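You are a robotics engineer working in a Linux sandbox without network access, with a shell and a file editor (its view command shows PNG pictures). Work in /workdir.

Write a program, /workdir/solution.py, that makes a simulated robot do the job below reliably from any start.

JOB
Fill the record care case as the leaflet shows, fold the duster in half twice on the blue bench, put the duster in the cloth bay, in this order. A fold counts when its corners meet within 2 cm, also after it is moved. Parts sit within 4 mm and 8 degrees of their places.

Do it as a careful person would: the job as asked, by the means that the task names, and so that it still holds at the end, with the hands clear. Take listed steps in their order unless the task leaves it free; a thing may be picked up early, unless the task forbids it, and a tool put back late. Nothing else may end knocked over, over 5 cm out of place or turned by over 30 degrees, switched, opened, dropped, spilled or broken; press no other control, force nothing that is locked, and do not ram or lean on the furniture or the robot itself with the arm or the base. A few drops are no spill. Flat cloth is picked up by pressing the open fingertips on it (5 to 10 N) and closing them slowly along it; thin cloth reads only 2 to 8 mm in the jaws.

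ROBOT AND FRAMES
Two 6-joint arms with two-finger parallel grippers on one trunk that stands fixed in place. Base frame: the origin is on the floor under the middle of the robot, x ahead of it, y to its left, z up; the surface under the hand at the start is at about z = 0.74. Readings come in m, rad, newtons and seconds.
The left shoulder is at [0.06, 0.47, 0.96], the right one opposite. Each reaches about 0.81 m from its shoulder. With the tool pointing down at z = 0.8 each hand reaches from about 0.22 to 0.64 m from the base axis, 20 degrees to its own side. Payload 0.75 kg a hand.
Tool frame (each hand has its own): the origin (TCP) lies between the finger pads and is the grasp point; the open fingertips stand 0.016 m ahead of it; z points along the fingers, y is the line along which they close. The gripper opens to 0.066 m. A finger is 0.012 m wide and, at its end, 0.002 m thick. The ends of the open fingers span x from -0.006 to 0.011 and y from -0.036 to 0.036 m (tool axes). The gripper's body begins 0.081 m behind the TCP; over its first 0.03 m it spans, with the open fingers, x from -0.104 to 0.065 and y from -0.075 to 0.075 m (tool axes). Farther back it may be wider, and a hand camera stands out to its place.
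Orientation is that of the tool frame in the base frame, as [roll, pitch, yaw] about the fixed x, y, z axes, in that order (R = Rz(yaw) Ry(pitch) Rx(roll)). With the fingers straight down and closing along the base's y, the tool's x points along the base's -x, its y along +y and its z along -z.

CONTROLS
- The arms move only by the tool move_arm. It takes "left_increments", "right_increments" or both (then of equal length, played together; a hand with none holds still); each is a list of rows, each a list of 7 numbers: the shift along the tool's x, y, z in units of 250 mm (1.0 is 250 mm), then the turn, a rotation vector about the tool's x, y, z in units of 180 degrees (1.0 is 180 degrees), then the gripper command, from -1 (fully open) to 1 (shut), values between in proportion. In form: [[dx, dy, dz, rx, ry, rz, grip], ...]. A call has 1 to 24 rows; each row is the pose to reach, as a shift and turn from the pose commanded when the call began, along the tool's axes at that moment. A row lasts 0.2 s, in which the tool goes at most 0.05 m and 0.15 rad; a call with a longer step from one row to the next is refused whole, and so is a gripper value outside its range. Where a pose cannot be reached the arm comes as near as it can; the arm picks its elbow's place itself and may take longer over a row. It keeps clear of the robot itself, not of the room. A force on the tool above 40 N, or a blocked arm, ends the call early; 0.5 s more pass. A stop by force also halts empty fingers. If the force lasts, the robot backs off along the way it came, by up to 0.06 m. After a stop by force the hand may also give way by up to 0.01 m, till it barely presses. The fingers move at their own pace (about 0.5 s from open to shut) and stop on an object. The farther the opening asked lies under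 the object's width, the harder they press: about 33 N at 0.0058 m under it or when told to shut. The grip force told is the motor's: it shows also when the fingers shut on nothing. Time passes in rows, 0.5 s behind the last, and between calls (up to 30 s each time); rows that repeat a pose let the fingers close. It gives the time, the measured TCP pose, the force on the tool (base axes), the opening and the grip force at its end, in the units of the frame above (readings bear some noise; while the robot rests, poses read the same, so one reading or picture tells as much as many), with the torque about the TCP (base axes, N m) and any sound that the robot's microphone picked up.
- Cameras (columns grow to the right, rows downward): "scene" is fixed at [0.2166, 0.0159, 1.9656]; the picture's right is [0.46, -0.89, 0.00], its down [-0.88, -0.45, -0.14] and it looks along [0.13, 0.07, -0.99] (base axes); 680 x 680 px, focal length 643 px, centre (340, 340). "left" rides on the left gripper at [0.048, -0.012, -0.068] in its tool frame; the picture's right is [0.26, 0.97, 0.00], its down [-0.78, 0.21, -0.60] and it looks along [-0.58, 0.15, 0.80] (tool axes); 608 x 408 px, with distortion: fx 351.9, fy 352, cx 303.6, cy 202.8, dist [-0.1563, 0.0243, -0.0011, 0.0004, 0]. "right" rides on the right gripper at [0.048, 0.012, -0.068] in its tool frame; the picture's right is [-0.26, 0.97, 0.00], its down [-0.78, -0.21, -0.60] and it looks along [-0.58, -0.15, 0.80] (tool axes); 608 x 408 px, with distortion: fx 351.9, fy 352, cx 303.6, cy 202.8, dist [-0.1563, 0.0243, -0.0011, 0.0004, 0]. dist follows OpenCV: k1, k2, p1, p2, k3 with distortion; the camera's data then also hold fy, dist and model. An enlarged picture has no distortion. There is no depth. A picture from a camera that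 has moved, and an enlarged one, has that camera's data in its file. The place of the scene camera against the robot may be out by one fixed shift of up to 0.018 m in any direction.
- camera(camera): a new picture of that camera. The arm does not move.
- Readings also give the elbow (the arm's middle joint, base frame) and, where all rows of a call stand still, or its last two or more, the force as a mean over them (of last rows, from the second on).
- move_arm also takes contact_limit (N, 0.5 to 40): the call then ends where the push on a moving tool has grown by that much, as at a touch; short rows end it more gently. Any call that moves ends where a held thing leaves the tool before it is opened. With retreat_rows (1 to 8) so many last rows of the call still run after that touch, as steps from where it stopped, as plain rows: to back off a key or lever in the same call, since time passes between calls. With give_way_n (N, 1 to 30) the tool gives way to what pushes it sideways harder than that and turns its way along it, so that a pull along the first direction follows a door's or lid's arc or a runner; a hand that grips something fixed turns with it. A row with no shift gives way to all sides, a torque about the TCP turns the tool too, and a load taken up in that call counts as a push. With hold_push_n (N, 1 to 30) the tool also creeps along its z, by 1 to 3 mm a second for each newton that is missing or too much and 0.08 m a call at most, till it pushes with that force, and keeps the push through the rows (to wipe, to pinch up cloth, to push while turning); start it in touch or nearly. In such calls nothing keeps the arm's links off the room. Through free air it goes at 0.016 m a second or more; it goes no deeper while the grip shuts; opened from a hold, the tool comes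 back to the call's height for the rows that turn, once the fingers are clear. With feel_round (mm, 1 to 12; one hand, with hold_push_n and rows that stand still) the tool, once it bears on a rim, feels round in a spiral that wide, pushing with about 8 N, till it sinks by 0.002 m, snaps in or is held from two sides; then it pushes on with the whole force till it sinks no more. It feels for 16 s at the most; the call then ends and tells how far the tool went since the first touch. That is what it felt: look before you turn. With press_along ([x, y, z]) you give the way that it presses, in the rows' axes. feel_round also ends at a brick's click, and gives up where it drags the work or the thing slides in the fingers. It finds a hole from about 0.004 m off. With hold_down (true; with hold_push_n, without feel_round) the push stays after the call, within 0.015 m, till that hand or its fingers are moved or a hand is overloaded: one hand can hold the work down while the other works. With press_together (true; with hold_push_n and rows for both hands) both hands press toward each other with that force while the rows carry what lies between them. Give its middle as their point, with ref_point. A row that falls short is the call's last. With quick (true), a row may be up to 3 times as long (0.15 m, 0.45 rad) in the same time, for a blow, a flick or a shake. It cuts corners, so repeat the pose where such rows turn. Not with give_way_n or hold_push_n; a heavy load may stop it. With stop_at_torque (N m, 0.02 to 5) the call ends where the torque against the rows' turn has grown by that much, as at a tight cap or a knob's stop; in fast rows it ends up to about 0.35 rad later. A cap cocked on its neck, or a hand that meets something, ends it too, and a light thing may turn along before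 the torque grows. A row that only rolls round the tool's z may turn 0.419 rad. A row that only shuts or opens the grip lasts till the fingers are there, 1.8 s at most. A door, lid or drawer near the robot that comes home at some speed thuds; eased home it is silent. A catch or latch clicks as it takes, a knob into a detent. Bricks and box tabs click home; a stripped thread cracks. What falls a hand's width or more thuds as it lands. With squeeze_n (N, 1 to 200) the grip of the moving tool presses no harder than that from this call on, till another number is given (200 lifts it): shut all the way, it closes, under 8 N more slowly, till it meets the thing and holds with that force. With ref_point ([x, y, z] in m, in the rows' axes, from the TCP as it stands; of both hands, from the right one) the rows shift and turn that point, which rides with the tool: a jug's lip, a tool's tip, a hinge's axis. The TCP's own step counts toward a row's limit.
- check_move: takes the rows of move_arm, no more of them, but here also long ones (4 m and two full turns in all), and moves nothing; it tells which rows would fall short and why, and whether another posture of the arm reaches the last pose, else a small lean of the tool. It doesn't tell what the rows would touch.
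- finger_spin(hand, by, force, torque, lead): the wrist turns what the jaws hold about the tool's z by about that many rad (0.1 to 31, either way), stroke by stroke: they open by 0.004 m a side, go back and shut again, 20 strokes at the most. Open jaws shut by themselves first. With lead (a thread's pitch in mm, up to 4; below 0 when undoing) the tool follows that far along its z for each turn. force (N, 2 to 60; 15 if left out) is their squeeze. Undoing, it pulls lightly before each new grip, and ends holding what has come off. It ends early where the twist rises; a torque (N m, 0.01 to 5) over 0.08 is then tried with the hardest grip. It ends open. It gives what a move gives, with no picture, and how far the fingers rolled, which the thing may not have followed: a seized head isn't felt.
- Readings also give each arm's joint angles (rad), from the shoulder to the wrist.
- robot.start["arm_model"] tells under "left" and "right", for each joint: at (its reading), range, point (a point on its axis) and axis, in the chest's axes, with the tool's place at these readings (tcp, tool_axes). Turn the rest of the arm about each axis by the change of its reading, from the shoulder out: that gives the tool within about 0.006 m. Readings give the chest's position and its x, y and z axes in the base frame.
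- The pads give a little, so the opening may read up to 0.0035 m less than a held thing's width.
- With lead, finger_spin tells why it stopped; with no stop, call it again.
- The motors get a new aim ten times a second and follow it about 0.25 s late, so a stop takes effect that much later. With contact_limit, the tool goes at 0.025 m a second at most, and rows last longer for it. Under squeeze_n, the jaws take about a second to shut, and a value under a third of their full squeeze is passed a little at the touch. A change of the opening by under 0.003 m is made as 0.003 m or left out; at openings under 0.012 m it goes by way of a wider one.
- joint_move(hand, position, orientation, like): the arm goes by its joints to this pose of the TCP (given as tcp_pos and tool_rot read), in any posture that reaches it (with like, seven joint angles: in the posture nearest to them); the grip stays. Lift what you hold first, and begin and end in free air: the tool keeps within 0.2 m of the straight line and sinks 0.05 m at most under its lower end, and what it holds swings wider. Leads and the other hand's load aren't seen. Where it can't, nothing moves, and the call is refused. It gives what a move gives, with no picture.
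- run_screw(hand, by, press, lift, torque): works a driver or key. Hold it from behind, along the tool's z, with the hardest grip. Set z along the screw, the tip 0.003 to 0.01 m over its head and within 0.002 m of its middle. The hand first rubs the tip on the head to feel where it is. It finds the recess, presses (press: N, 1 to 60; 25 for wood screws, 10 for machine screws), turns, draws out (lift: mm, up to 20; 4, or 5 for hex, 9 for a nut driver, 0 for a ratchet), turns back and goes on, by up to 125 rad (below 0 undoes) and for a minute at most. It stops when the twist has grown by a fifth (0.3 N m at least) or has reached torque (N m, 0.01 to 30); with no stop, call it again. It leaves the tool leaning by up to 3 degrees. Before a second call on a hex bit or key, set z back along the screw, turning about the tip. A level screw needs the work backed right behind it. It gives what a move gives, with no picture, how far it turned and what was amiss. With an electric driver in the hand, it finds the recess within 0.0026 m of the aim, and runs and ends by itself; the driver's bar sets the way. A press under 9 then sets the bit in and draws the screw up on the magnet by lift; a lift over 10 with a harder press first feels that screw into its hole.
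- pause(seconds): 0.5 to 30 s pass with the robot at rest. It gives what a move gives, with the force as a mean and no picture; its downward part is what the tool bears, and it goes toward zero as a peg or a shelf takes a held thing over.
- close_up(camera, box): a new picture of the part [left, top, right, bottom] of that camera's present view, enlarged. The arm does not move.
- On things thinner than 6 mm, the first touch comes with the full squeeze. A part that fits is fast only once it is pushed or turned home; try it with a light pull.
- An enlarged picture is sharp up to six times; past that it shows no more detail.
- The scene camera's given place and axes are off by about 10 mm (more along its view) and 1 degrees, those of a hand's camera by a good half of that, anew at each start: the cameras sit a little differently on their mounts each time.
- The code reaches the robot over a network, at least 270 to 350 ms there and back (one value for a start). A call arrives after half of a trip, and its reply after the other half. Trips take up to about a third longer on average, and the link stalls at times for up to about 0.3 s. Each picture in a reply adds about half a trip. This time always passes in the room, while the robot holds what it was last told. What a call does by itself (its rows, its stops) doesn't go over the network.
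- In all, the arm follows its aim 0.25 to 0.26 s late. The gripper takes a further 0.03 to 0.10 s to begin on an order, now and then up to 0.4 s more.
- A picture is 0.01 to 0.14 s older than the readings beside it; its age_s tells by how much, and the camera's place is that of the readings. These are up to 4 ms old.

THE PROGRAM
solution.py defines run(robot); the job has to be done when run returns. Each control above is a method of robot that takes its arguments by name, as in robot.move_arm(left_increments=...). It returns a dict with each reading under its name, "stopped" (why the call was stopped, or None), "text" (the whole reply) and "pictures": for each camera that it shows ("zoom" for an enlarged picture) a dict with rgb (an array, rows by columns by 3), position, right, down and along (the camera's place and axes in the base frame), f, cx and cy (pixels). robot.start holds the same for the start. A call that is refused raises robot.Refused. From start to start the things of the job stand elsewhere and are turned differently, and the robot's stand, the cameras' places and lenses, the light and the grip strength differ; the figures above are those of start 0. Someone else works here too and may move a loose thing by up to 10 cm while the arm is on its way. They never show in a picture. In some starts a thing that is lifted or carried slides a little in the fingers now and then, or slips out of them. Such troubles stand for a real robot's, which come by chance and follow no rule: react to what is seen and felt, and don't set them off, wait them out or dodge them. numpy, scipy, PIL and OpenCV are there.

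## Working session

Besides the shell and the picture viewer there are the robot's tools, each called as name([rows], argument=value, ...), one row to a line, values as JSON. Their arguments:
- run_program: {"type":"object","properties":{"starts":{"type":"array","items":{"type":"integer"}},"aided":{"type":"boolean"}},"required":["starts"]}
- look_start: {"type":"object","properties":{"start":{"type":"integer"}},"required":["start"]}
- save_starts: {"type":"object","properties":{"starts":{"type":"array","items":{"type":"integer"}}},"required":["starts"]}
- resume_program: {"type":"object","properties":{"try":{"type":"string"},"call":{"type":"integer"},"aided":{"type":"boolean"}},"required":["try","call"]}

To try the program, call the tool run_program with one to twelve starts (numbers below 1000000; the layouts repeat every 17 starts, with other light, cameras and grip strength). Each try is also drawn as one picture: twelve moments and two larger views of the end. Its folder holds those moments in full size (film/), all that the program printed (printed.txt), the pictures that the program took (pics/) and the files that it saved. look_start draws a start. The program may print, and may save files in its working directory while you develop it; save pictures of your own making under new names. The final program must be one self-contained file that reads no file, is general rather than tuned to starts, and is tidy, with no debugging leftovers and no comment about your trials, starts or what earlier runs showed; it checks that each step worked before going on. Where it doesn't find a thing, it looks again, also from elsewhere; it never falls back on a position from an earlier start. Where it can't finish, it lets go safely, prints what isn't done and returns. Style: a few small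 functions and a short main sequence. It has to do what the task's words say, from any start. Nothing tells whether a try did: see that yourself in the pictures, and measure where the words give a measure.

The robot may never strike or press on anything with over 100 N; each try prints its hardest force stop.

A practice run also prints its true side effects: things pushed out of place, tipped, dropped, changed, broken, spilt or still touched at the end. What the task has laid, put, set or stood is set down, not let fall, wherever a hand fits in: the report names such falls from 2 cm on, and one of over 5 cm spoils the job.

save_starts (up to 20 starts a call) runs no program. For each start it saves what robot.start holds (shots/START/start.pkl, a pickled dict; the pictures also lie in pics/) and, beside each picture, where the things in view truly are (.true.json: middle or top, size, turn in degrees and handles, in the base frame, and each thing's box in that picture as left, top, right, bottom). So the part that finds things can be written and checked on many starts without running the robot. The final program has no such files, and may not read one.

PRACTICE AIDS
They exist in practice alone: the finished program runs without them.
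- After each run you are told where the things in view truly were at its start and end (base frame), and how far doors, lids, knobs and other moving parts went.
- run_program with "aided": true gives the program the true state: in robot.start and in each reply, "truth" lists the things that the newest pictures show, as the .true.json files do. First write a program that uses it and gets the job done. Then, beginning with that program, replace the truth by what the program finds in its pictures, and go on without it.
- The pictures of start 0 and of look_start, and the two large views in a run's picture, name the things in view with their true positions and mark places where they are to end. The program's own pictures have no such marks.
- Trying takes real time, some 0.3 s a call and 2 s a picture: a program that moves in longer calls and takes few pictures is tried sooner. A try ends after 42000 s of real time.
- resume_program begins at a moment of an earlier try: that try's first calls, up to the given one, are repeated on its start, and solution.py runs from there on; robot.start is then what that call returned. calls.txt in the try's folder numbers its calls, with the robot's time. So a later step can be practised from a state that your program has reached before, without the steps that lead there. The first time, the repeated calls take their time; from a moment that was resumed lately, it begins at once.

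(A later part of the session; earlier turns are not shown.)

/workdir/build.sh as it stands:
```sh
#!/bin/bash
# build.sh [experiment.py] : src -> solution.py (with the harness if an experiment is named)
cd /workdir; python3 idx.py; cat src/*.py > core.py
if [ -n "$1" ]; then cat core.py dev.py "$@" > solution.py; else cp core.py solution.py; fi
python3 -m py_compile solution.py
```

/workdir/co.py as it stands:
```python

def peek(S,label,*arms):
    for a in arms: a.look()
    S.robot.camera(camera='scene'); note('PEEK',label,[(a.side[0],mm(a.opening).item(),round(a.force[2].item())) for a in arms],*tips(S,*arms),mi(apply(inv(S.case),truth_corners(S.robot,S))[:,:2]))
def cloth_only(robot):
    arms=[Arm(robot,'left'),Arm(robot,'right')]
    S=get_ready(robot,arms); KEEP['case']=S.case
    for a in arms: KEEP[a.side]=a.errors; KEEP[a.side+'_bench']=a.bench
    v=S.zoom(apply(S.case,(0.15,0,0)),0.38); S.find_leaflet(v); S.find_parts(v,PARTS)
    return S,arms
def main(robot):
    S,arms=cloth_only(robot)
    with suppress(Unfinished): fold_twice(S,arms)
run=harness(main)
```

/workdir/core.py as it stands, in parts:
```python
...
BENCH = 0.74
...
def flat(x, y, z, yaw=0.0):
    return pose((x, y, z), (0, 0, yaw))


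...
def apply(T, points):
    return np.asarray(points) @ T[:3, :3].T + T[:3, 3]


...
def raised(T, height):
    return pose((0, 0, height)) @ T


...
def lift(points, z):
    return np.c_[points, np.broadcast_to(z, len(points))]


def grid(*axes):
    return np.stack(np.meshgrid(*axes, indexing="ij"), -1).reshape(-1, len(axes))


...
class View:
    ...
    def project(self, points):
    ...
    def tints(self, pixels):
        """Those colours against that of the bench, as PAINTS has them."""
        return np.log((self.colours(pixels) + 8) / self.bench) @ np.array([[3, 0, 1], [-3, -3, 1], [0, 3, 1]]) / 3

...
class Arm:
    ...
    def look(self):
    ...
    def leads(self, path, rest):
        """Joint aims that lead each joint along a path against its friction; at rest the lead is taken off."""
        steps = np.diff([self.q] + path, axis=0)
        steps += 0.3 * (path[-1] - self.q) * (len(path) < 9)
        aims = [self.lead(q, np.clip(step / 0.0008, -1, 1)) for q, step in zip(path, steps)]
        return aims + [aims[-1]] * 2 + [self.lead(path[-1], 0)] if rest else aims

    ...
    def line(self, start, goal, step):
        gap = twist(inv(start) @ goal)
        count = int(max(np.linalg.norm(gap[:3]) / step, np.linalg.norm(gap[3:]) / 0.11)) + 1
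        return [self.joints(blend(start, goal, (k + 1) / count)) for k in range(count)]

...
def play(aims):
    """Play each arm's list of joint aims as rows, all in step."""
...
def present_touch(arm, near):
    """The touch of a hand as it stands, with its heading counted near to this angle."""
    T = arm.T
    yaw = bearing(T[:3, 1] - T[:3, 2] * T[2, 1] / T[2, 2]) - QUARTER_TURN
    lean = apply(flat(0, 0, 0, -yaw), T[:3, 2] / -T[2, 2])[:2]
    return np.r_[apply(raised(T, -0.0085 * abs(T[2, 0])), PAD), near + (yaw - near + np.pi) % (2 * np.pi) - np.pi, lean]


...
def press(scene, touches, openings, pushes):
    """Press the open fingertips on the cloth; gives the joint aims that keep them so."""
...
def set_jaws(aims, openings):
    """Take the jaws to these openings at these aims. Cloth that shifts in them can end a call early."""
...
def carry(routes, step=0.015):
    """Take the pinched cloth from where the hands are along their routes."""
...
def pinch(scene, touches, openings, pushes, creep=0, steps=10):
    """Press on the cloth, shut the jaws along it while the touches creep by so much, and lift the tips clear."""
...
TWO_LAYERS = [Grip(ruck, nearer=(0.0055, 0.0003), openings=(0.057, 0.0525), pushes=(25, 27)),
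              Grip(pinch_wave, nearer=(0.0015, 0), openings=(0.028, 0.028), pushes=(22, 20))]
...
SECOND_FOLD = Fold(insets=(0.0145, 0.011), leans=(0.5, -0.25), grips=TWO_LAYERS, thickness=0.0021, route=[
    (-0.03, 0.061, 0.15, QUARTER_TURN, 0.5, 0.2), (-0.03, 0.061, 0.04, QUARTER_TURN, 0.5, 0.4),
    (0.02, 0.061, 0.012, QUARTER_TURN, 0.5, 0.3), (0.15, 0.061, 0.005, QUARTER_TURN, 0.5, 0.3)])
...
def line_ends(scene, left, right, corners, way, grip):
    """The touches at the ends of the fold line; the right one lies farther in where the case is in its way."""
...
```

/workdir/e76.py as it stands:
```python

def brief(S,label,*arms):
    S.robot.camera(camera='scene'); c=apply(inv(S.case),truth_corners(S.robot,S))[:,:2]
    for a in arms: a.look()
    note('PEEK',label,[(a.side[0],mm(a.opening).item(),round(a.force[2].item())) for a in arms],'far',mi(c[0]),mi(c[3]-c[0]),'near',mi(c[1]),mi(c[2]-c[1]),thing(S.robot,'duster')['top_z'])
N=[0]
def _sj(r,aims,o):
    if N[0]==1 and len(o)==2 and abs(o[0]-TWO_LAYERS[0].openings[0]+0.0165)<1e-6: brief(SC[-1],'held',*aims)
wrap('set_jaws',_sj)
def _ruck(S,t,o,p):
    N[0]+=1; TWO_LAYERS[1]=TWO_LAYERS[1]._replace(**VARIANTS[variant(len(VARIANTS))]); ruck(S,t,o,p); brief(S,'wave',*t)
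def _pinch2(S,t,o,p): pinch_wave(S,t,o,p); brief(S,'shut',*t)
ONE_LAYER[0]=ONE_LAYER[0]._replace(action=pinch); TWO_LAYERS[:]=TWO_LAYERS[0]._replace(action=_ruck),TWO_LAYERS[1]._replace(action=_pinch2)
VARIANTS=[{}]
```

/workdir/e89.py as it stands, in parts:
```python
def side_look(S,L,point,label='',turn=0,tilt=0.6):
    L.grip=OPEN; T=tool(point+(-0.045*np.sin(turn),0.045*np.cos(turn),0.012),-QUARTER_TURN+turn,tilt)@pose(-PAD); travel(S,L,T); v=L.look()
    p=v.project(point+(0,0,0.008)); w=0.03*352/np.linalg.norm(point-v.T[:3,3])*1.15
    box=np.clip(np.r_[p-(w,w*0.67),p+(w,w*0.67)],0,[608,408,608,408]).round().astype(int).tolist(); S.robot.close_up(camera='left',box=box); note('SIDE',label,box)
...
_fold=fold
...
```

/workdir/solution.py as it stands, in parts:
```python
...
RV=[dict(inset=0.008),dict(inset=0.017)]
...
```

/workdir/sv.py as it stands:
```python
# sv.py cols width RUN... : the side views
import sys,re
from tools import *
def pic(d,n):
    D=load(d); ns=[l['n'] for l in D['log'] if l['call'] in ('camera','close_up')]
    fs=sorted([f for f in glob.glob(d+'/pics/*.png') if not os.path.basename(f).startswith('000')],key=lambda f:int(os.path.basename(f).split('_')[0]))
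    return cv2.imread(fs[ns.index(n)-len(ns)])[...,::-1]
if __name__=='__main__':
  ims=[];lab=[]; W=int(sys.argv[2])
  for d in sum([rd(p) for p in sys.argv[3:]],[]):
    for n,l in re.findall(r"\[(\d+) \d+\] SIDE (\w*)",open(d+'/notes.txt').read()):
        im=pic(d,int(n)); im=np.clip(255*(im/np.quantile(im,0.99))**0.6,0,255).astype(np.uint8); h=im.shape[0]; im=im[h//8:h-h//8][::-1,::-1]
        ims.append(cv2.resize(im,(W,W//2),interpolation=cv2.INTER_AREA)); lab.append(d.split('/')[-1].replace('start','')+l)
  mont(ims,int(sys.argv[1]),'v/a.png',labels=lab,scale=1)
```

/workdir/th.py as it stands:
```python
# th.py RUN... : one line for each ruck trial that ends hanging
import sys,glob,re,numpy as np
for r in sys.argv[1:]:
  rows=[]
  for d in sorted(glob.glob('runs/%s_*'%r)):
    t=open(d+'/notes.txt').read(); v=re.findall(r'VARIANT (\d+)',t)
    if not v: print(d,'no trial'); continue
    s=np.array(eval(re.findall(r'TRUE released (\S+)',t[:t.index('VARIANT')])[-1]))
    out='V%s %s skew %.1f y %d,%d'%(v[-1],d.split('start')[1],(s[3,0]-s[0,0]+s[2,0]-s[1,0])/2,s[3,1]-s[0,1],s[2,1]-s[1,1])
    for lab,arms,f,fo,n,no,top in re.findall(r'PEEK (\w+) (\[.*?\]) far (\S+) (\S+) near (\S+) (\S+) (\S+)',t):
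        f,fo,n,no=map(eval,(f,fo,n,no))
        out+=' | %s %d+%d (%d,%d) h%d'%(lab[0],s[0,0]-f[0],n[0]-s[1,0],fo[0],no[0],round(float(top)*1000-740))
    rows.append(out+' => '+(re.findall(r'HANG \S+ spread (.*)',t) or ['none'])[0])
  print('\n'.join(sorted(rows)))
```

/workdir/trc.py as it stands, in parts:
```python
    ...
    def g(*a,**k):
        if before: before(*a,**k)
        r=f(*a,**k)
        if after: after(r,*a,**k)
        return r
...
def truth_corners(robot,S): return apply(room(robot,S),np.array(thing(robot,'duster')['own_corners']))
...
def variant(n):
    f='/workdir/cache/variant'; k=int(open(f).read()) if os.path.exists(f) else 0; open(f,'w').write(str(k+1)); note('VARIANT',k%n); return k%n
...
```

View /workdir/v/a.png

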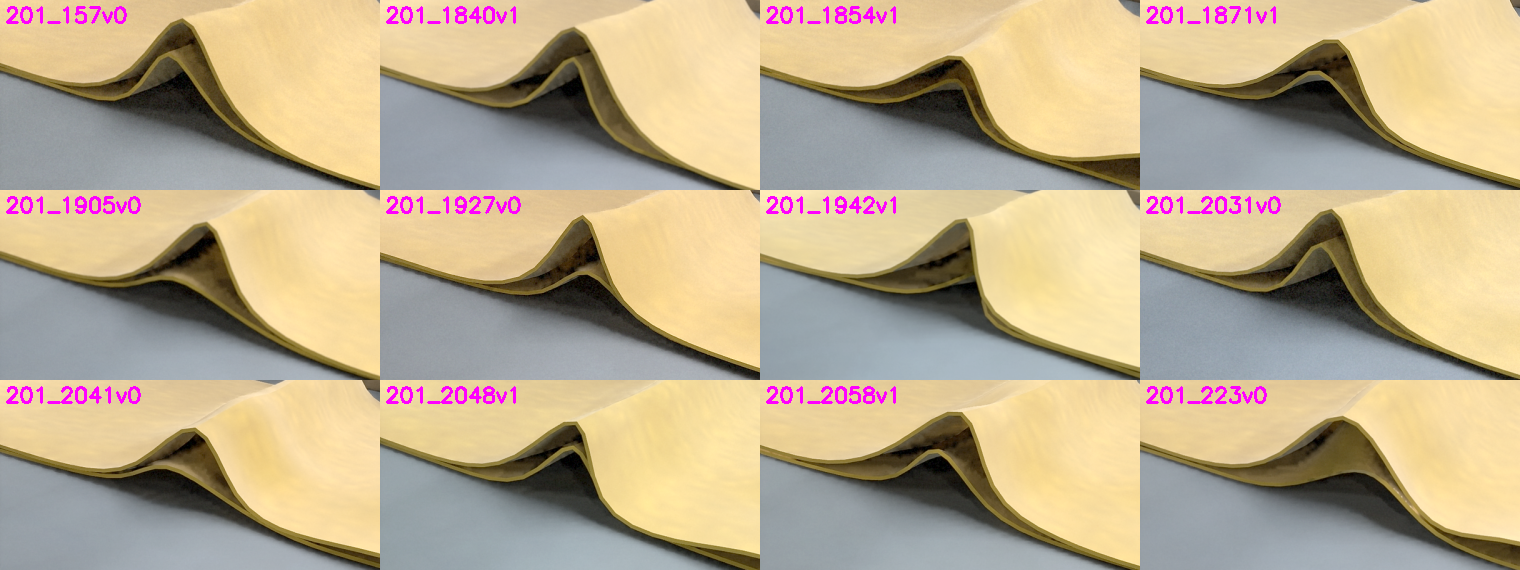

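```bash
cd /workdir && cat > rv.py <<'E'
duster_moved=lambda S: False
def crest(L,touch,far=0.0003):
    view,frame,cell=L.look(),flat(*touch[:4]),0.00025
    outs,asides=np.arange(0,0.016,cell),np.arange(-0.011,0.011,cell)
    points=apply(frame,lift(grid(outs,asides),0.018)).reshape(len(outs),len(asides),3)
    juts=cell*(view.tints(view.project(points))[...,1]<-0.45).sum(0)
    a=np.average(asides,weights=np.maximum(juts-juts.max()+0.001,0))
    return np.r_[apply(frame,(max(juts.max()-0.011,-0.003),a-far,0)),touch[3:]]
def ruck2(S,t,o,p,g,steps=4):
    aims=press(S,t,o,p)
    for s in np.linspace(0,1,steps+1)[1:]: set_jaws(aims,o-s*g)
    with suppress(Retry): play({a:a.leads(a.line(a.T,raised(a.T,0.03),0.005),True) for a in t})
def fold(S,L,R,c,way):
    if way is not SECOND_FOLD: return _fold(S,L,R,c,way)
    N[0]+=2; k=variant(len(RV)); v=RV[k]; g1,g2=TWO_LAYERS
    t=line_ends(S,L,R,c,way,g1); t[L][1]-=v.get('inset',0); t[L][0]+=v.get('x',0); t[L][4]=v.get('lean',t[L][4]); u=line_ends(S,L,R,c,way,g2)
    o=np.array([g1.openings[0],v.get('w',g1.openings[1])]); p=np.array([g1.pushes[0],v.get('F',g1.pushes[1])]); g=np.array([0.0165,v.get('g',0.0165)])
    for i in v.get('order',[[0,1]]):
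        A=[(R,L)[j] for j in i]; ruck2(S,{a:t[a] for a in A},o[i],p[i],g[i],v.get('steps',4))
        if L in A:
            brief(S,'wave'); u[L]=crest(L,u[L]); u[L][1]-=v.get('inset2',0); side_look(S,L,np.r_[truth_corners(S.robot,S)[:2,:2].mean(0)+(0,0.007*(len(A)==1)),BENCH],'v%d'%k,0.25)
        pinch(S,{a:u[a] for a in A},np.array([0.028,v.get('w2',0.028)])[i],np.array(g2.pushes)[i],steps=1)
    brief(S,'shut')
    carry({a:[present_touch(a,1.57)+(0,0,0.15,0,0,0)] for a in (R,L)})
E
cp rv.py e90.py; echo "RV=[dict(inset=-0.005),dict(order=[[1],[0]])]" > rv.py
echo 0 > cache/variant; ./build.sh tr.py trc.py e76.py e89.py e90.py rv.py co.py
```

```text
(no output)
```

run_program(starts=[1905,223,2041,2031,2048,2058,157,1871,1840,1942,1854,1927], aided=true)

```text
start 1905: the program ran to its end; ended at 344 s after 147 calls; force stops 0; side effects: rk cloth is still touched; picture: runs/202_start1905/film.png
truly, at the start (base frame, m): wash bottle middle [0.651, -0.145, 0.788], turned -109.0 degrees; stylus fluid bottle middle [0.596, -0.24, 0.771], turned -86.0 degrees; stylus brush middle [0.539, -0.373, 0.761], turned -102.0 degrees; record weight middle [0.619, -0.073, 0.762], turned -94.0 degrees; single adapter middle [0.542, -0.129, 0.754], turned -108.0 degrees; bubble level middle [0.643, -0.209, 0.753], turned -93.0 degrees; record brush middle [0.581, 0.018, 0.755], turned -45.0 degrees; spare stylus pod middle [0.547, -0.258, 0.756], turned -78.0 degrees; duster middle [0.47, 0.271, 0.742], its own corners [[0.301, 0.39, 0.741], [0.341, 0.115, 0.741], [0.637, 0.146, 0.741], [0.594, 0.438, 0.741]], 98% lying open; blue bench top [0.625, 0.1, 0.74], turned -90.0 degrees; cloth bay top [0.4, -0.071, 0.746], turned -90.0 degrees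; record care case middle [0.4, -0.155, 0.755], turned -90.0 degrees
truly, at the end (base frame, m): wash bottle middle [0.651, -0.145, 0.788], turned -109.0 degrees; stylus fluid bottle middle [0.596, -0.24, 0.771], turned -86.0 degrees; stylus brush middle [0.539, -0.373, 0.761], turned -102.0 degrees; record weight middle [0.619, -0.073, 0.762], turned -94.0 degrees; single adapter middle [0.542, -0.129, 0.754], turned -108.0 degrees; bubble level middle [0.643, -0.209, 0.753], turned -93.0 degrees; record brush middle [0.581, 0.017, 0.755], turned -45.0 degrees; spare stylus pod middle [0.547, -0.258, 0.756], turned -78.0 degrees; duster middle [0.434, 0.147, 0.833], its own corners [[0.449, 0.209, 0.762], [0.412, 0.221, 0.771], [0.446, 0.217, 0.76], [0.449, 0.214, 0.761]], 7% lying open; blue bench top [0.625, 0.1, 0.74], turned -90.0 degrees; cloth bay top [0.4, -0.071, 0.746], turned -90.0 degrees; record care case middle [0.4, -0.155, 0.755], turned -90.0 degrees; leaflet middle [0.796, -0.077, 0.873], turned -91.0 degrees

start 223: the program ran to its end; ended at 359 s after 153 calls; force stops 0; side effects: rk cloth is still touched; picture: runs/202_start223/film.png
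truly, at the start (base frame, m): wash bottle middle [0.595, -0.103, 0.788], turned -98.0 degrees; stylus fluid bottle middle [0.651, -0.128, 0.771], turned -69.0 degrees; stylus brush middle [0.581, -0.349, 0.761], turned -61.0 degrees; record weight middle [0.64, -0.028, 0.762], turned -97.0 degrees; single adapter middle [0.561, -0.18, 0.754], turned -74.0 degrees; bubble level middle [0.638, -0.187, 0.753], turned -108.0 degrees; record brush middle [0.568, 0.007, 0.755], turned -88.0 degrees; spare stylus pod middle [0.586, -0.261, 0.756], turned -70.0 degrees; duster middle [0.47, 0.271, 0.742], its own corners [[0.301, 0.39, 0.741], [0.341, 0.115, 0.741], [0.637, 0.146, 0.741], [0.594, 0.438, 0.741]], 98% lying open; blue bench top [0.625, 0.1, 0.74], turned -90.0 degrees; cloth bay top [0.4, -0.071, 0.746], turned -90.0 degrees; record care case middle [0.4, -0.155, 0.755], turned -90.0 degrees
truly, at the end (base frame, m): wash bottle middle [0.595, -0.103, 0.788], turned -98.0 degrees; stylus fluid bottle middle [0.651, -0.128, 0.771], turned -69.0 degrees; stylus brush middle [0.581, -0.349, 0.761], turned -61.0 degrees; record weight middle [0.64, -0.028, 0.762], turned -97.0 degrees; single adapter middle [0.561, -0.18, 0.754], turned -74.0 degrees; bubble level middle [0.638, -0.187, 0.753], turned -108.0 degrees; record brush middle [0.568, 0.007, 0.755], turned -88.0 degrees; spare stylus pod middle [0.586, -0.261, 0.756], turned -70.0 degrees; duster middle [0.434, 0.146, 0.839], its own corners [[0.442, 0.208, 0.766], [0.425, 0.219, 0.772], [0.427, 0.216, 0.766], [0.436, 0.209, 0.766]], 7% lying open; blue bench top [0.625, 0.1, 0.74], turned -90.0 degrees; record care case middle [0.4, -0.155, 0.755], turned -90.0 degrees; leaflet middle [0.839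, -0.041, 0.873], turned -78.0 degrees

start 2041: the program ran to its end; ended at 342 s after 142 calls; force stops 0; side effects: rk cloth is still touched; picture: runs/202_start2041/film.png
truly, at the start (base frame, m): wash bottle middle [0.651, -0.145, 0.788], turned -109.0 degrees; stylus fluid bottle middle [0.596, -0.24, 0.771], turned -86.0 degrees; stylus brush middle [0.539, -0.373, 0.761], turned -102.0 degrees; record weight middle [0.619, -0.073, 0.762], turned -94.0 degrees; single adapter middle [0.542, -0.129, 0.754], turned -108.0 degrees; bubble level middle [0.643, -0.209, 0.753], turned -93.0 degrees; record brush middle [0.581, 0.018, 0.755], turned -45.0 degrees; spare stylus pod middle [0.547, -0.258, 0.756], turned -78.0 degrees; duster middle [0.47, 0.271, 0.742], its own corners [[0.301, 0.39, 0.741], [0.341, 0.115, 0.741], [0.637, 0.146, 0.741], [0.594, 0.438, 0.741]], 98% lying open; blue bench top [0.625, 0.1, 0.74], turned -90.0 degrees; cloth bay top [0.4, -0.071, 0.746], turned -90.0 degrees; record care case middle [0.4, -0.155, 0.755], turned -90.0 degrees
truly, at the end (base frame, m): wash bottle middle [0.651, -0.145, 0.788], turned -109.0 degrees; stylus fluid bottle middle [0.596, -0.24, 0.771], turned -86.0 degrees; stylus brush middle [0.539, -0.373, 0.761], turned -102.0 degrees; record weight middle [0.619, -0.073, 0.762], turned -94.0 degrees; single adapter middle [0.542, -0.129, 0.754], turned -108.0 degrees; bubble level middle [0.643, -0.209, 0.753], turned -93.0 degrees; record brush middle [0.581, 0.018, 0.755], turned -45.0 degrees; spare stylus pod middle [0.547, -0.258, 0.756], turned -78.0 degrees; duster middle [0.432, 0.146, 0.828], its own corners [[0.447, 0.22, 0.764], [0.406, 0.22, 0.768],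 [0.423, 0.22, 0.759], [0.445, 0.219, 0.761]], 7% lying open; blue bench top [0.625, 0.1, 0.74], turned -90.0 degrees; cloth bay top [0.4, -0.071, 0.746], turned -90.0 degrees; record care case middle [0.4, -0.155, 0.755], turned -90.0 degrees; leaflet middle [0.796, -0.077, 0.873], turned -91.0 degrees

start 2031: the program ran to its end; ended at 382 s after 157 calls; force stops 1, the hardest at 40 N; side effects: rk cloth is still touched; picture: runs/202_start2031/film.png
truly, at the start (base frame, m): wash bottle middle [0.616, -0.142, 0.788], turned -70.0 degrees; stylus fluid bottle middle [0.6, -0.244, 0.771], turned -57.0 degrees; stylus brush middle [0.507, -0.371, 0.761], turned -93.0 degrees; record weight middle [0.55, -0.088, 0.762], turned -85.0 degrees; single adapter middle [0.551, -0.167, 0.754], turned -82.0 degrees; bubble level middle [0.548, -0.248, 0.753], turned -85.0 degrees; record brush middle [0.567, 0.009, 0.755], turned -91.0 degrees; spare stylus pod middle [0.62, -0.322, 0.756], turned -108.0 degrees; duster middle [0.47, 0.271, 0.742], its own corners [[0.301, 0.39, 0.741], [0.341, 0.115, 0.741], [0.637, 0.146, 0.741], [0.594, 0.438, 0.741]], 98% lying open; blue bench top [0.625, 0.1, 0.74], turned -90.0 degrees; cloth bay top [0.4, -0.071, 0.746], turned -90.0 degrees; record care case middle [0.4, -0.155, 0.755], turned -90.0 degrees; leaflet middle [0.765, -0.087, 0.873], turned -93.0 degrees
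truly, at the end (base frame, m): wash bottle middle [0.616, -0.142, 0.788], turned -70.0 degrees; stylus fluid bottle middle [0.6, -0.244, 0.771], turned -57.0 degrees; stylus brush middle [0.507, -0.371, 0.761], turned -93.0 degrees; record weight middle [0.55, -0.088, 0.762], turned -85.0 degrees; single adapter middle [0.551, -0.167, 0.754], turned -82.0 degrees; bubble level middle [0.548, -0.248, 0.753], turned -85.0 degrees; record brush middle [0.567, 0.009, 0.755], turned -91.0 degrees; spare stylus pod middle [0.62, -0.322, 0.756], turned -108.0 degrees; duster middle [0.43, 0.141, 0.828], its own corners [[0.441, 0.21, 0.759], [0.415, 0.211, 0.761], [0.428, 0.21, 0.755], [0.439, 0.208, 0.755]], 6% lying open; blue bench top [0.625, 0.1, 0.74], turned -90.0 degrees; record care case middle [0.4, -0.155, 0.755], turned -90.0 degrees; leaflet middle [0.765, -0.087, 0.873], turned -93.0 degrees

start 2048: the program ran to its end; ended at 365 s after 149 calls; force stops 0; side effects: rk cloth is still touched; picture: runs/202_start2048/film.png
truly, at the start (base frame, m): wash bottle middle [0.616, -0.142, 0.788], turned -70.0 degrees; stylus fluid bottle middle [0.6, -0.244, 0.771], turned -57.0 degrees; stylus brush middle [0.507, -0.371, 0.761], turned -93.0 degrees; record weight middle [0.55, -0.088, 0.762], turned -85.0 degrees; single adapter middle [0.551, -0.167, 0.754], turned -82.0 degrees; bubble level middle [0.548, -0.248, 0.753], turned -85.0 degrees; record brush middle [0.567, 0.009, 0.755], turned -91.0 degrees; spare stylus pod middle [0.62, -0.322, 0.756], turned -108.0 degrees; duster middle [0.47, 0.271, 0.742], its own corners [[0.301, 0.39, 0.741], [0.341, 0.115, 0.741], [0.637, 0.146, 0.741], [0.594, 0.438, 0.741]],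 98% lying open; blue bench top [0.625, 0.1, 0.74], turned -90.0 degrees; cloth bay top [0.4, -0.071, 0.746], turned -90.0 degrees; record care case middle [0.4, -0.155, 0.755], turned -90.0 degrees
truly, at the end (base frame, m): wash bottle middle [0.616, -0.142, 0.788], turned -70.0 degrees; stylus fluid bottle middle [0.6, -0.244, 0.771], turned -57.0 degrees; stylus brush middle [0.507, -0.371, 0.761], turned -93.0 degrees; record weight middle [0.55, -0.088, 0.762], turned -85.0 degrees; single adapter middle [0.551, -0.167, 0.754], turned -82.0 degrees; bubble level middle [0.548, -0.248, 0.753], turned -85.0 degrees; record brush middle [0.567, 0.009, 0.755], turned -91.0 degrees; spare stylus pod middle [0.62, -0.322, 0.756], turned -108.0 degrees; duster middle [0.435, 0.135, 0.825], its own corners [[0.444, 0.21, 0.762], [0.425, 0.219, 0.769], [0.415, 0.157, 0.741], [0.477, 0.164, 0.741]], 11% lying open; blue bench top [0.625, 0.1, 0.74], turned -90.0 degrees; record care case middle [0.4, -0.155, 0.755], turned -90.0 degrees; leaflet middle [0.765, -0.087, 0.873], turned -93.0 degrees

start 2058: the program ran to its end; ended at 380 s after 155 calls; force stops 0; side effects: rk cloth is still touched; picture: runs/202_start2058/film.png
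truly, at the start (base frame, m): wash bottle middle [0.651, -0.145, 0.788], turned -109.0 degrees; stylus fluid bottle middle [0.596, -0.24, 0.771], turned -86.0 degrees; stylus brush middle [0.539, -0.373, 0.761], turned -102.0 degrees; record weight middle [0.619, -0.073, 0.762], turned -94.0 degrees; single adapter middle [0.542, -0.129, 0.754], turned -108.0 degrees; bubble level middle [0.643, -0.209, 0.753], turned -93.0 degrees; record brush middle [0.581, 0.018, 0.755], turned -45.0 degrees; spare stylus pod middle [0.547, -0.258, 0.756], turned -78.0 degrees; duster middle [0.47, 0.271, 0.742], its own corners [[0.301, 0.39, 0.741], [0.341, 0.115, 0.741], [0.637, 0.146, 0.741], [0.594, 0.438, 0.741]], 98% lying open; blue bench top [0.625, 0.1, 0.74], turned -90.0 degrees; cloth bay top [0.4, -0.071, 0.746], turned -90.0 degrees; record care case middle [0.4, -0.155, 0.755], turned -90.0 degrees
truly, at the end (base frame, m): wash bottle middle [0.651, -0.145, 0.788], turned -109.0 degrees; stylus fluid bottle middle [0.596, -0.24, 0.771], turned -86.0 degrees; stylus brush middle [0.539, -0.373, 0.761], turned -102.0 degrees; record weight middle [0.619, -0.073, 0.762], turned -94.0 degrees; single adapter middle [0.542, -0.129, 0.754], turned -108.0 degrees; bubble level middle [0.643, -0.209, 0.753], turned -93.0 degrees; record brush middle [0.581, 0.018, 0.755], turned -45.0 degrees; spare stylus pod middle [0.547, -0.258, 0.756], turned -78.0 degrees; duster middle [0.43, 0.151, 0.827], its own corners [[0.447, 0.224, 0.765], [0.413, 0.229, 0.769], [0.417, 0.228, 0.761], [0.442, 0.225, 0.764]], 7% lying open; blue bench top [0.625, 0.1, 0.74], turned -90.0 degrees; cloth bay top [0.4, -0.071, 0.746], turned -90.0 degrees; record care case middle [0.4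, -0.155, 0.755], turned -90.0 degrees; leaflet middle [0.796, -0.077, 0.873], turned -91.0 degrees

start 157: the program ran to its end; ended at 411 s after 163 calls; force stops 0; side effects: rk cloth is still touched; picture: runs/202_start157/film.png
truly, at the start (base frame, m): wash bottle middle [0.652, -0.155, 0.788], turned -71.0 degrees; stylus fluid bottle middle [0.706, -0.163, 0.771], turned -68.0 degrees; stylus brush middle [0.587, -0.321, 0.761], turned -76.0 degrees; record weight middle [0.635, -0.062, 0.762], turned -55.0 degrees; single adapter middle [0.554, -0.172, 0.754], turned -95.0 degrees; bubble level middle [0.549, -0.273, 0.753], turned -105.0 degrees; record brush middle [0.542, -0.004, 0.755], turned -98.0 degrees; spare stylus pod middle [0.63, -0.255, 0.756], turned -56.0 degrees; duster middle [0.47, 0.271, 0.742], its own corners [[0.301, 0.39, 0.741], [0.341, 0.115, 0.741], [0.637, 0.146, 0.741], [0.594, 0.438, 0.741]], 98% lying open; blue bench top [0.625, 0.1, 0.74], turned -90.0 degrees; cloth bay top [0.4, -0.071, 0.746], turned -90.0 degrees; record care case middle [0.4, -0.155, 0.755], turned -90.0 degrees
truly, at the end (base frame, m): wash bottle middle [0.652, -0.155, 0.788], turned -71.0 degrees; stylus fluid bottle middle [0.706, -0.163, 0.771], turned -68.0 degrees; stylus brush middle [0.587, -0.321, 0.761], turned -76.0 degrees; record weight middle [0.635, -0.062, 0.762], turned -55.0 degrees; single adapter middle [0.554, -0.172, 0.754], turned -95.0 degrees; bubble level middle [0.549, -0.273, 0.753], turned -105.0 degrees; record brush middle [0.542, -0.004, 0.755], turned -98.0 degrees; spare stylus pod middle [0.63, -0.255, 0.756], turned -56.0 degrees; duster middle [0.434, 0.146, 0.827], its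 own corners [[0.443, 0.215, 0.756], [0.423, 0.218, 0.761], [0.429, 0.217, 0.755], [0.441, 0.216, 0.755]], 5% lying open; blue bench top [0.625, 0.1, 0.74], turned -90.0 degrees; cloth bay top [0.4, -0.071, 0.746], turned -90.0 degrees; record care case middle [0.4, -0.155, 0.755], turned -90.0 degrees

start 1871: the program ran to its end; ended at 358 s after 149 calls; force stops 0; side effects: rk cloth is still touched; picture: runs/202_start1871/film.png
truly, at the start (base frame, m): wash bottle middle [0.651, -0.145, 0.788], turned -109.0 degrees; stylus fluid bottle middle [0.596, -0.24, 0.771], turned -86.0 degrees; stylus brush middle [0.539, -0.373, 0.761], turned -102.0 degrees; record weight middle [0.619, -0.073, 0.762], turned -94.0 degrees; single adapter middle [0.542, -0.129, 0.754], turned -108.0 degrees; bubble level middle [0.643, -0.209, 0.753], turned -93.0 degrees; record brush middle [0.581, 0.018, 0.755], turned -45.0 degrees; spare stylus pod middle [0.547, -0.258, 0.756], turned -78.0 degrees; duster middle [0.47, 0.271, 0.742], its own corners [[0.301, 0.39, 0.741], [0.341, 0.115, 0.741], [0.637, 0.146, 0.741], [0.594, 0.438, 0.741]], 98% lying open; blue bench top [0.625, 0.1, 0.74], turned -90.0 degrees; cloth bay top [0.4, -0.071, 0.746], turned -90.0 degrees; record care case middle [0.4, -0.155, 0.755], turned -90.0 degrees
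truly, at the end (base frame, m): wash bottle middle [0.651, -0.145, 0.788], turned -109.0 degrees; stylus fluid bottle middle [0.596, -0.24, 0.771], turned -86.0 degrees; stylus brush middle [0.539, -0.373, 0.761], turned -102.0 degrees; record weight middle [0.619, -0.073, 0.762], turned -94.0 degrees; single adapter middle [0.542, -0.129, 0.754], turned -108.0 degrees; bubble level middle [0.643, -0.209, 0.753], turned -93.0 degrees; record brush middle [0.581, 0.018, 0.755], turned -45.0 degrees; spare stylus pod middle [0.547, -0.258, 0.756], turned -78.0 degrees; duster middle [0.433, 0.148, 0.831], its own corners [[0.445, 0.22, 0.765], [0.422, 0.221, 0.769], [0.433, 0.222, 0.762], [0.441, 0.223, 0.763]], 6% lying open; blue bench top [0.625, 0.1, 0.74], turned -90.0 degrees; cloth bay top [0.4, -0.071, 0.746], turned -90.0 degrees; record care case middle [0.4, -0.155, 0.755], turned -90.0 degrees; leaflet middle [0.796, -0.077, 0.873], turned -91.0 degrees

start 1840: the program ran to its end; ended at 338 s after 145 calls; force stops 0; side effects: rk cloth is still touched; picture: runs/202_start1840/film.png
truly, at the start (base frame, m): wash bottle middle [0.652, -0.155, 0.788], turned -71.0 degrees; stylus fluid bottle middle [0.707, -0.162, 0.771], turned -68.0 degrees; stylus brush middle [0.587, -0.321, 0.761], turned -76.0 degrees; record weight middle [0.635, -0.061, 0.762], turned -55.0 degrees; single adapter middle [0.554, -0.172, 0.754], turned -95.0 degrees; bubble level middle [0.549, -0.273, 0.753], turned -105.0 degrees; record brush middle [0.542, -0.004, 0.755], turned -98.0 degrees; spare stylus pod middle [0.631, -0.255, 0.756], turned -56.0 degrees; duster middle [0.47, 0.271, 0.742], its own corners [[0.301, 0.39, 0.741],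 [0.341, 0.115, 0.741], [0.637, 0.146, 0.741], [0.594, 0.439, 0.741]], 98% lying open; blue bench top [0.625, 0.1, 0.74], turned -90.0 degrees; cloth bay top [0.4, -0.071, 0.746], turned -90.0 degrees; record care case middle [0.4, -0.155, 0.755], turned -90.0 degrees
truly, at the end (base frame, m): wash bottle middle [0.652, -0.155, 0.788], turned -71.0 degrees; stylus fluid bottle middle [0.707, -0.162, 0.771], turned -68.0 degrees; stylus brush middle [0.587, -0.321, 0.761], turned -76.0 degrees; record weight middle [0.635, -0.061, 0.762], turned -55.0 degrees; single adapter middle [0.554, -0.172, 0.754], turned -95.0 degrees; bubble level middle [0.549, -0.273, 0.753], turned -105.0 degrees; record brush middle [0.542, -0.004, 0.755], turned -98.0 degrees; spare stylus pod middle [0.631, -0.255, 0.756], turned -56.0 degrees; duster middle [0.431, 0.133, 0.821], its own corners [[0.44, 0.216, 0.761], [0.427, 0.214, 0.764], [0.401, 0.148, 0.741], [0.46, 0.167, 0.741]], 9% lying open; blue bench top [0.625, 0.1, 0.74], turned -90.0 degrees; cloth bay top [0.4, -0.071, 0.746], turned -90.0 degrees; record care case middle [0.4, -0.155, 0.755], turned -90.0 degrees

start 1942: the program ran to its end; ended at 368 s after 158 calls; force stops 0; side effects: rk cloth is still touched; picture: runs/202_start1942/film.png
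truly, at the start (base frame, m): wash bottle middle [0.652, -0.155, 0.788], turned -71.0 degrees; stylus fluid bottle middle [0.706, -0.163, 0.771], turned -68.0 degrees; stylus brush middle [0.587, -0.321, 0.761], turned -76.0 degrees; record weight middle [0.635, -0.062, 0.762], turned -55.0 degrees; single adapter middle [0.554, -0.172, 0.754], turned -95.0 degrees; bubble level middle [0.549, -0.273, 0.753], turned -105.0 degrees; record brush middle [0.542, -0.004, 0.755], turned -98.0 degrees; spare stylus pod middle [0.63, -0.255, 0.756], turned -56.0 degrees; duster middle [0.47, 0.271, 0.742], its own corners [[0.301, 0.39, 0.741], [0.341, 0.115, 0.741], [0.637, 0.146, 0.741], [0.594, 0.438, 0.741]], 98% lying open; blue bench top [0.625, 0.1, 0.74], turned -90.0 degrees; cloth bay top [0.4, -0.071, 0.746], turned -90.0 degrees; record care case middle [0.4, -0.155, 0.755], turned -90.0 degrees
truly, at the end (base frame, m): wash bottle middle [0.652, -0.155, 0.788], turned -71.0 degrees; stylus fluid bottle middle [0.706, -0.163, 0.771], turned -68.0 degrees; stylus brush middle [0.587, -0.321, 0.761], turned -76.0 degrees; record weight middle [0.635, -0.062, 0.762], turned -55.0 degrees; single adapter middle [0.554, -0.172, 0.754], turned -95.0 degrees; bubble level middle [0.549, -0.273, 0.753], turned -105.0 degrees; record brush middle [0.542, -0.004, 0.755], turned -98.0 degrees; spare stylus pod middle [0.63, -0.255, 0.756], turned -56.0 degrees; duster middle [0.434, 0.142, 0.829], its own corners [[0.439, 0.21, 0.758], [0.422, 0.214, 0.763], [0.427, 0.212, 0.757], [0.437, 0.212, 0.757]], 5% lying open; blue bench top [0.625, 0.1, 0.74], turned -90.0 degrees; cloth bay top [0.4, -0.071, 0.746], turned -90.0 degrees; record care case middle [0.4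, -0.155, 0.755], turned -90.0 degrees

start 1854: the program ran to its end; ended at 352 s after 145 calls; force stops 0; side effects: rk cloth is still touched; picture: runs/202_start1854/film.png
truly, at the start (base frame, m): wash bottle middle [0.651, -0.145, 0.788], turned -109.0 degrees; stylus fluid bottle middle [0.597, -0.24, 0.771], turned -86.0 degrees; stylus brush middle [0.54, -0.373, 0.761], turned -102.0 degrees; record weight middle [0.619, -0.072, 0.762], turned -94.0 degrees; single adapter middle [0.542, -0.129, 0.754], turned -108.0 degrees; bubble level middle [0.643, -0.209, 0.753], turned -93.0 degrees; record brush middle [0.581, 0.018, 0.755], turned -45.0 degrees; spare stylus pod middle [0.547, -0.257, 0.756], turned -78.0 degrees; duster middle [0.47, 0.271, 0.742], its own corners [[0.301, 0.39, 0.741], [0.341, 0.115, 0.741], [0.637, 0.146, 0.741], [0.594, 0.439, 0.741]], 98% lying open; blue bench top [0.625, 0.1, 0.74], turned -90.0 degrees; cloth bay top [0.4, -0.071, 0.746], turned -90.0 degrees; record care case middle [0.4, -0.155, 0.755], turned -90.0 degrees; leaflet middle [0.796, -0.077, 0.873], turned -91.0 degrees
truly, at the end (base frame, m): wash bottle middle [0.651, -0.145, 0.788], turned -109.0 degrees; stylus fluid bottle middle [0.597, -0.24, 0.771], turned -86.0 degrees; stylus brush middle [0.54, -0.373, 0.761], turned -102.0 degrees; record weight middle [0.619, -0.072, 0.762], turned -94.0 degrees; single adapter middle [0.542, -0.129, 0.754], turned -108.0 degrees; bubble level middle [0.643, -0.209, 0.753], turned -93.0 degrees; record brush middle [0.581, 0.018, 0.755], turned -45.0 degrees; spare stylus pod middle [0.547, -0.257, 0.756], turned -78.0 degrees; duster middle [0.426, 0.135, 0.822], its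 own corners [[0.427, 0.218, 0.763], [0.414, 0.22, 0.765], [0.394, 0.158, 0.741], [0.46, 0.171, 0.741]], 9% lying open; blue bench top [0.625, 0.1, 0.74], turned -90.0 degrees; cloth bay top [0.4, -0.071, 0.746], turned -90.0 degrees; record care case middle [0.4, -0.155, 0.755], turned -90.0 degrees; leaflet middle [0.796, -0.077, 0.873], turned -91.0 degrees

start 1927: the program ran to its end; ended at 361 s after 157 calls; force stops 0; side effects: rk cloth is still touched; picture: runs/202_start1927/film.png
truly, at the start (base frame, m): wash bottle middle [0.654, -0.119, 0.788], turned -104.0 degrees; stylus fluid bottle middle [0.691, -0.204, 0.771], turned -108.0 degrees; stylus brush middle [0.551, -0.305, 0.761], turned -102.0 degrees; record weight middle [0.633, -0.049, 0.762], turned -87.0 degrees; single adapter middle [0.566, -0.147, 0.754], turned -69.0 degrees; bubble level middle [0.608, -0.239, 0.753], turned -111.0 degrees; record brush middle [0.545, -0.042, 0.755], turned -100.0 degrees; spare stylus pod middle [0.548, -0.225, 0.756], turned -54.0 degrees; duster middle [0.47, 0.271, 0.742], its own corners [[0.301, 0.39, 0.741], [0.341, 0.115, 0.741], [0.637, 0.146, 0.741], [0.594, 0.438, 0.741]], 98% lying open; blue bench top [0.625, 0.1, 0.74], turned -90.0 degrees; cloth bay top [0.4, -0.071, 0.746], turned -90.0 degrees; record care case middle [0.4, -0.155, 0.755], turned -90.0 degrees
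truly, at the end (base frame, m): wash bottle middle [0.654, -0.119, 0.788], turned -104.0 degrees; stylus fluid bottle middle [0.691, -0.204, 0.771], turned -108.0 degrees; stylus brush middle [0.551, -0.305, 0.761], turned -102.0 degrees; record weight middle [0.633, -0.049, 0.762], turned -87.0 degrees; single adapter middle [0.566, -0.147, 0.754], turned -69.0 degrees; bubble level middle [0.608, -0.239, 0.753], turned -111.0 degrees; record brush middle [0.545, -0.042, 0.755], turned -100.0 degrees; spare stylus pod middle [0.548, -0.225, 0.756], turned -54.0 degrees; duster middle [0.429, 0.154, 0.83], its own corners [[0.452, 0.231, 0.772], [0.421, 0.23, 0.773], [0.436, 0.232, 0.767], [0.445, 0.231, 0.768]], 6% lying open; blue bench top [0.625, 0.1, 0.74], turned -90.0 degrees; cloth bay top [0.4, -0.071, 0.746], turned -90.0 degrees; record care case middle [0.4, -0.155, 0.755], turned -90.0 degrees
```

```bash
cd /workdir; python3 th.py 202; python3 sv.py 4 380 202
```

```text
V0 1840 skew -1.0 y -2,-1 | w 9+6 (0,-8) h17 | s 18+20 (1,-9) h23 => 73 o 3.4/1.9
V0 1854 skew 1.5 y -2,2 | w 9+8 (3,1) h19 | s 18+15 (6,0) h22 => 67 o 2.2/2.2
V0 1871 skew 0.5 y -1,2 | w 7+10 (2,-2) h16 | s 16+21 (1,-2) h25 => 7 o 2.3/3.1
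V0 1905 skew 2.0 y -5,1 | w 9+7 (3,2) h20 | s 18+17 (3,1) h27 => 14 o 2.4/3.2
V0 2041 skew 0.0 y 0,3 | w 8+12 (2,-1) h20 | s 17+22 (2,-2) h24 => 7 o 2.1/2.3
V0 2048 skew 1.5 y -4,1 | w 5+11 (2,-1) h19 | s 12+34 (5,-11) h26 => 68 o 2.2/2.2
V1 157 skew 0.0 y -1,1 | w 8+11 (0,-2) h17 | s 14+20 (-1,-2) h22 => 5 o 4.1/3.5
V1 1927 skew -2.5 y -1,-3 | w 9+10 (-2,-2) h18 | s 17+22 (-2,-3) h27 => 6 o 2.2/2.9
V1 1942 skew 0.0 y -3,-1 | w 10+11 (2,-2) h20 | s 15+18 (-1,-3) h25 => 5 o 2.2/4.6
V1 2031 skew 0.5 y -3,1 | w 9+13 (1,-2) h20 | s 15+20 (0,-3) h25 => 5 o 3.2/2.8
V1 2058 skew 0.5 y -1,2 | w 10+10 (1,0) h20 | s 19+20 (-1,-2) h27 => 7 o 3.1/2.4
V1 223 skew -2.5 y -1,-4 | w 11+11 (-2,-3) h16 | s 14+26 (-2,-3) h29 => 9 o 3.4/3.1
```

View /workdir/v/a.png

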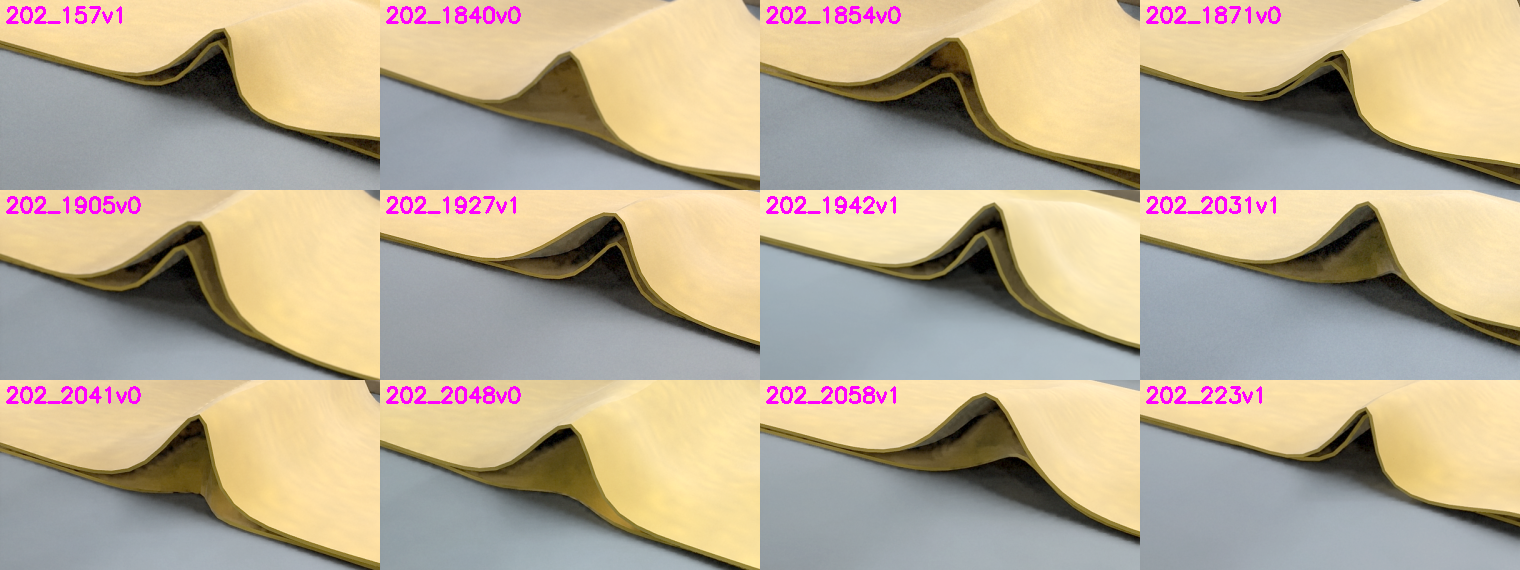

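```bash
cd /workdir
echo "RV=[dict(order=[[1],[0]],inset=0.003,inset2=0.003),dict(order=[[1],[0]],inset=0.007,inset2=0.005)]" > rv.py
echo 0 > cache/variant; ./build.sh tr.py trc.py e76.py e89.py e90.py rv.py co.py
```

```text
(no output)
```

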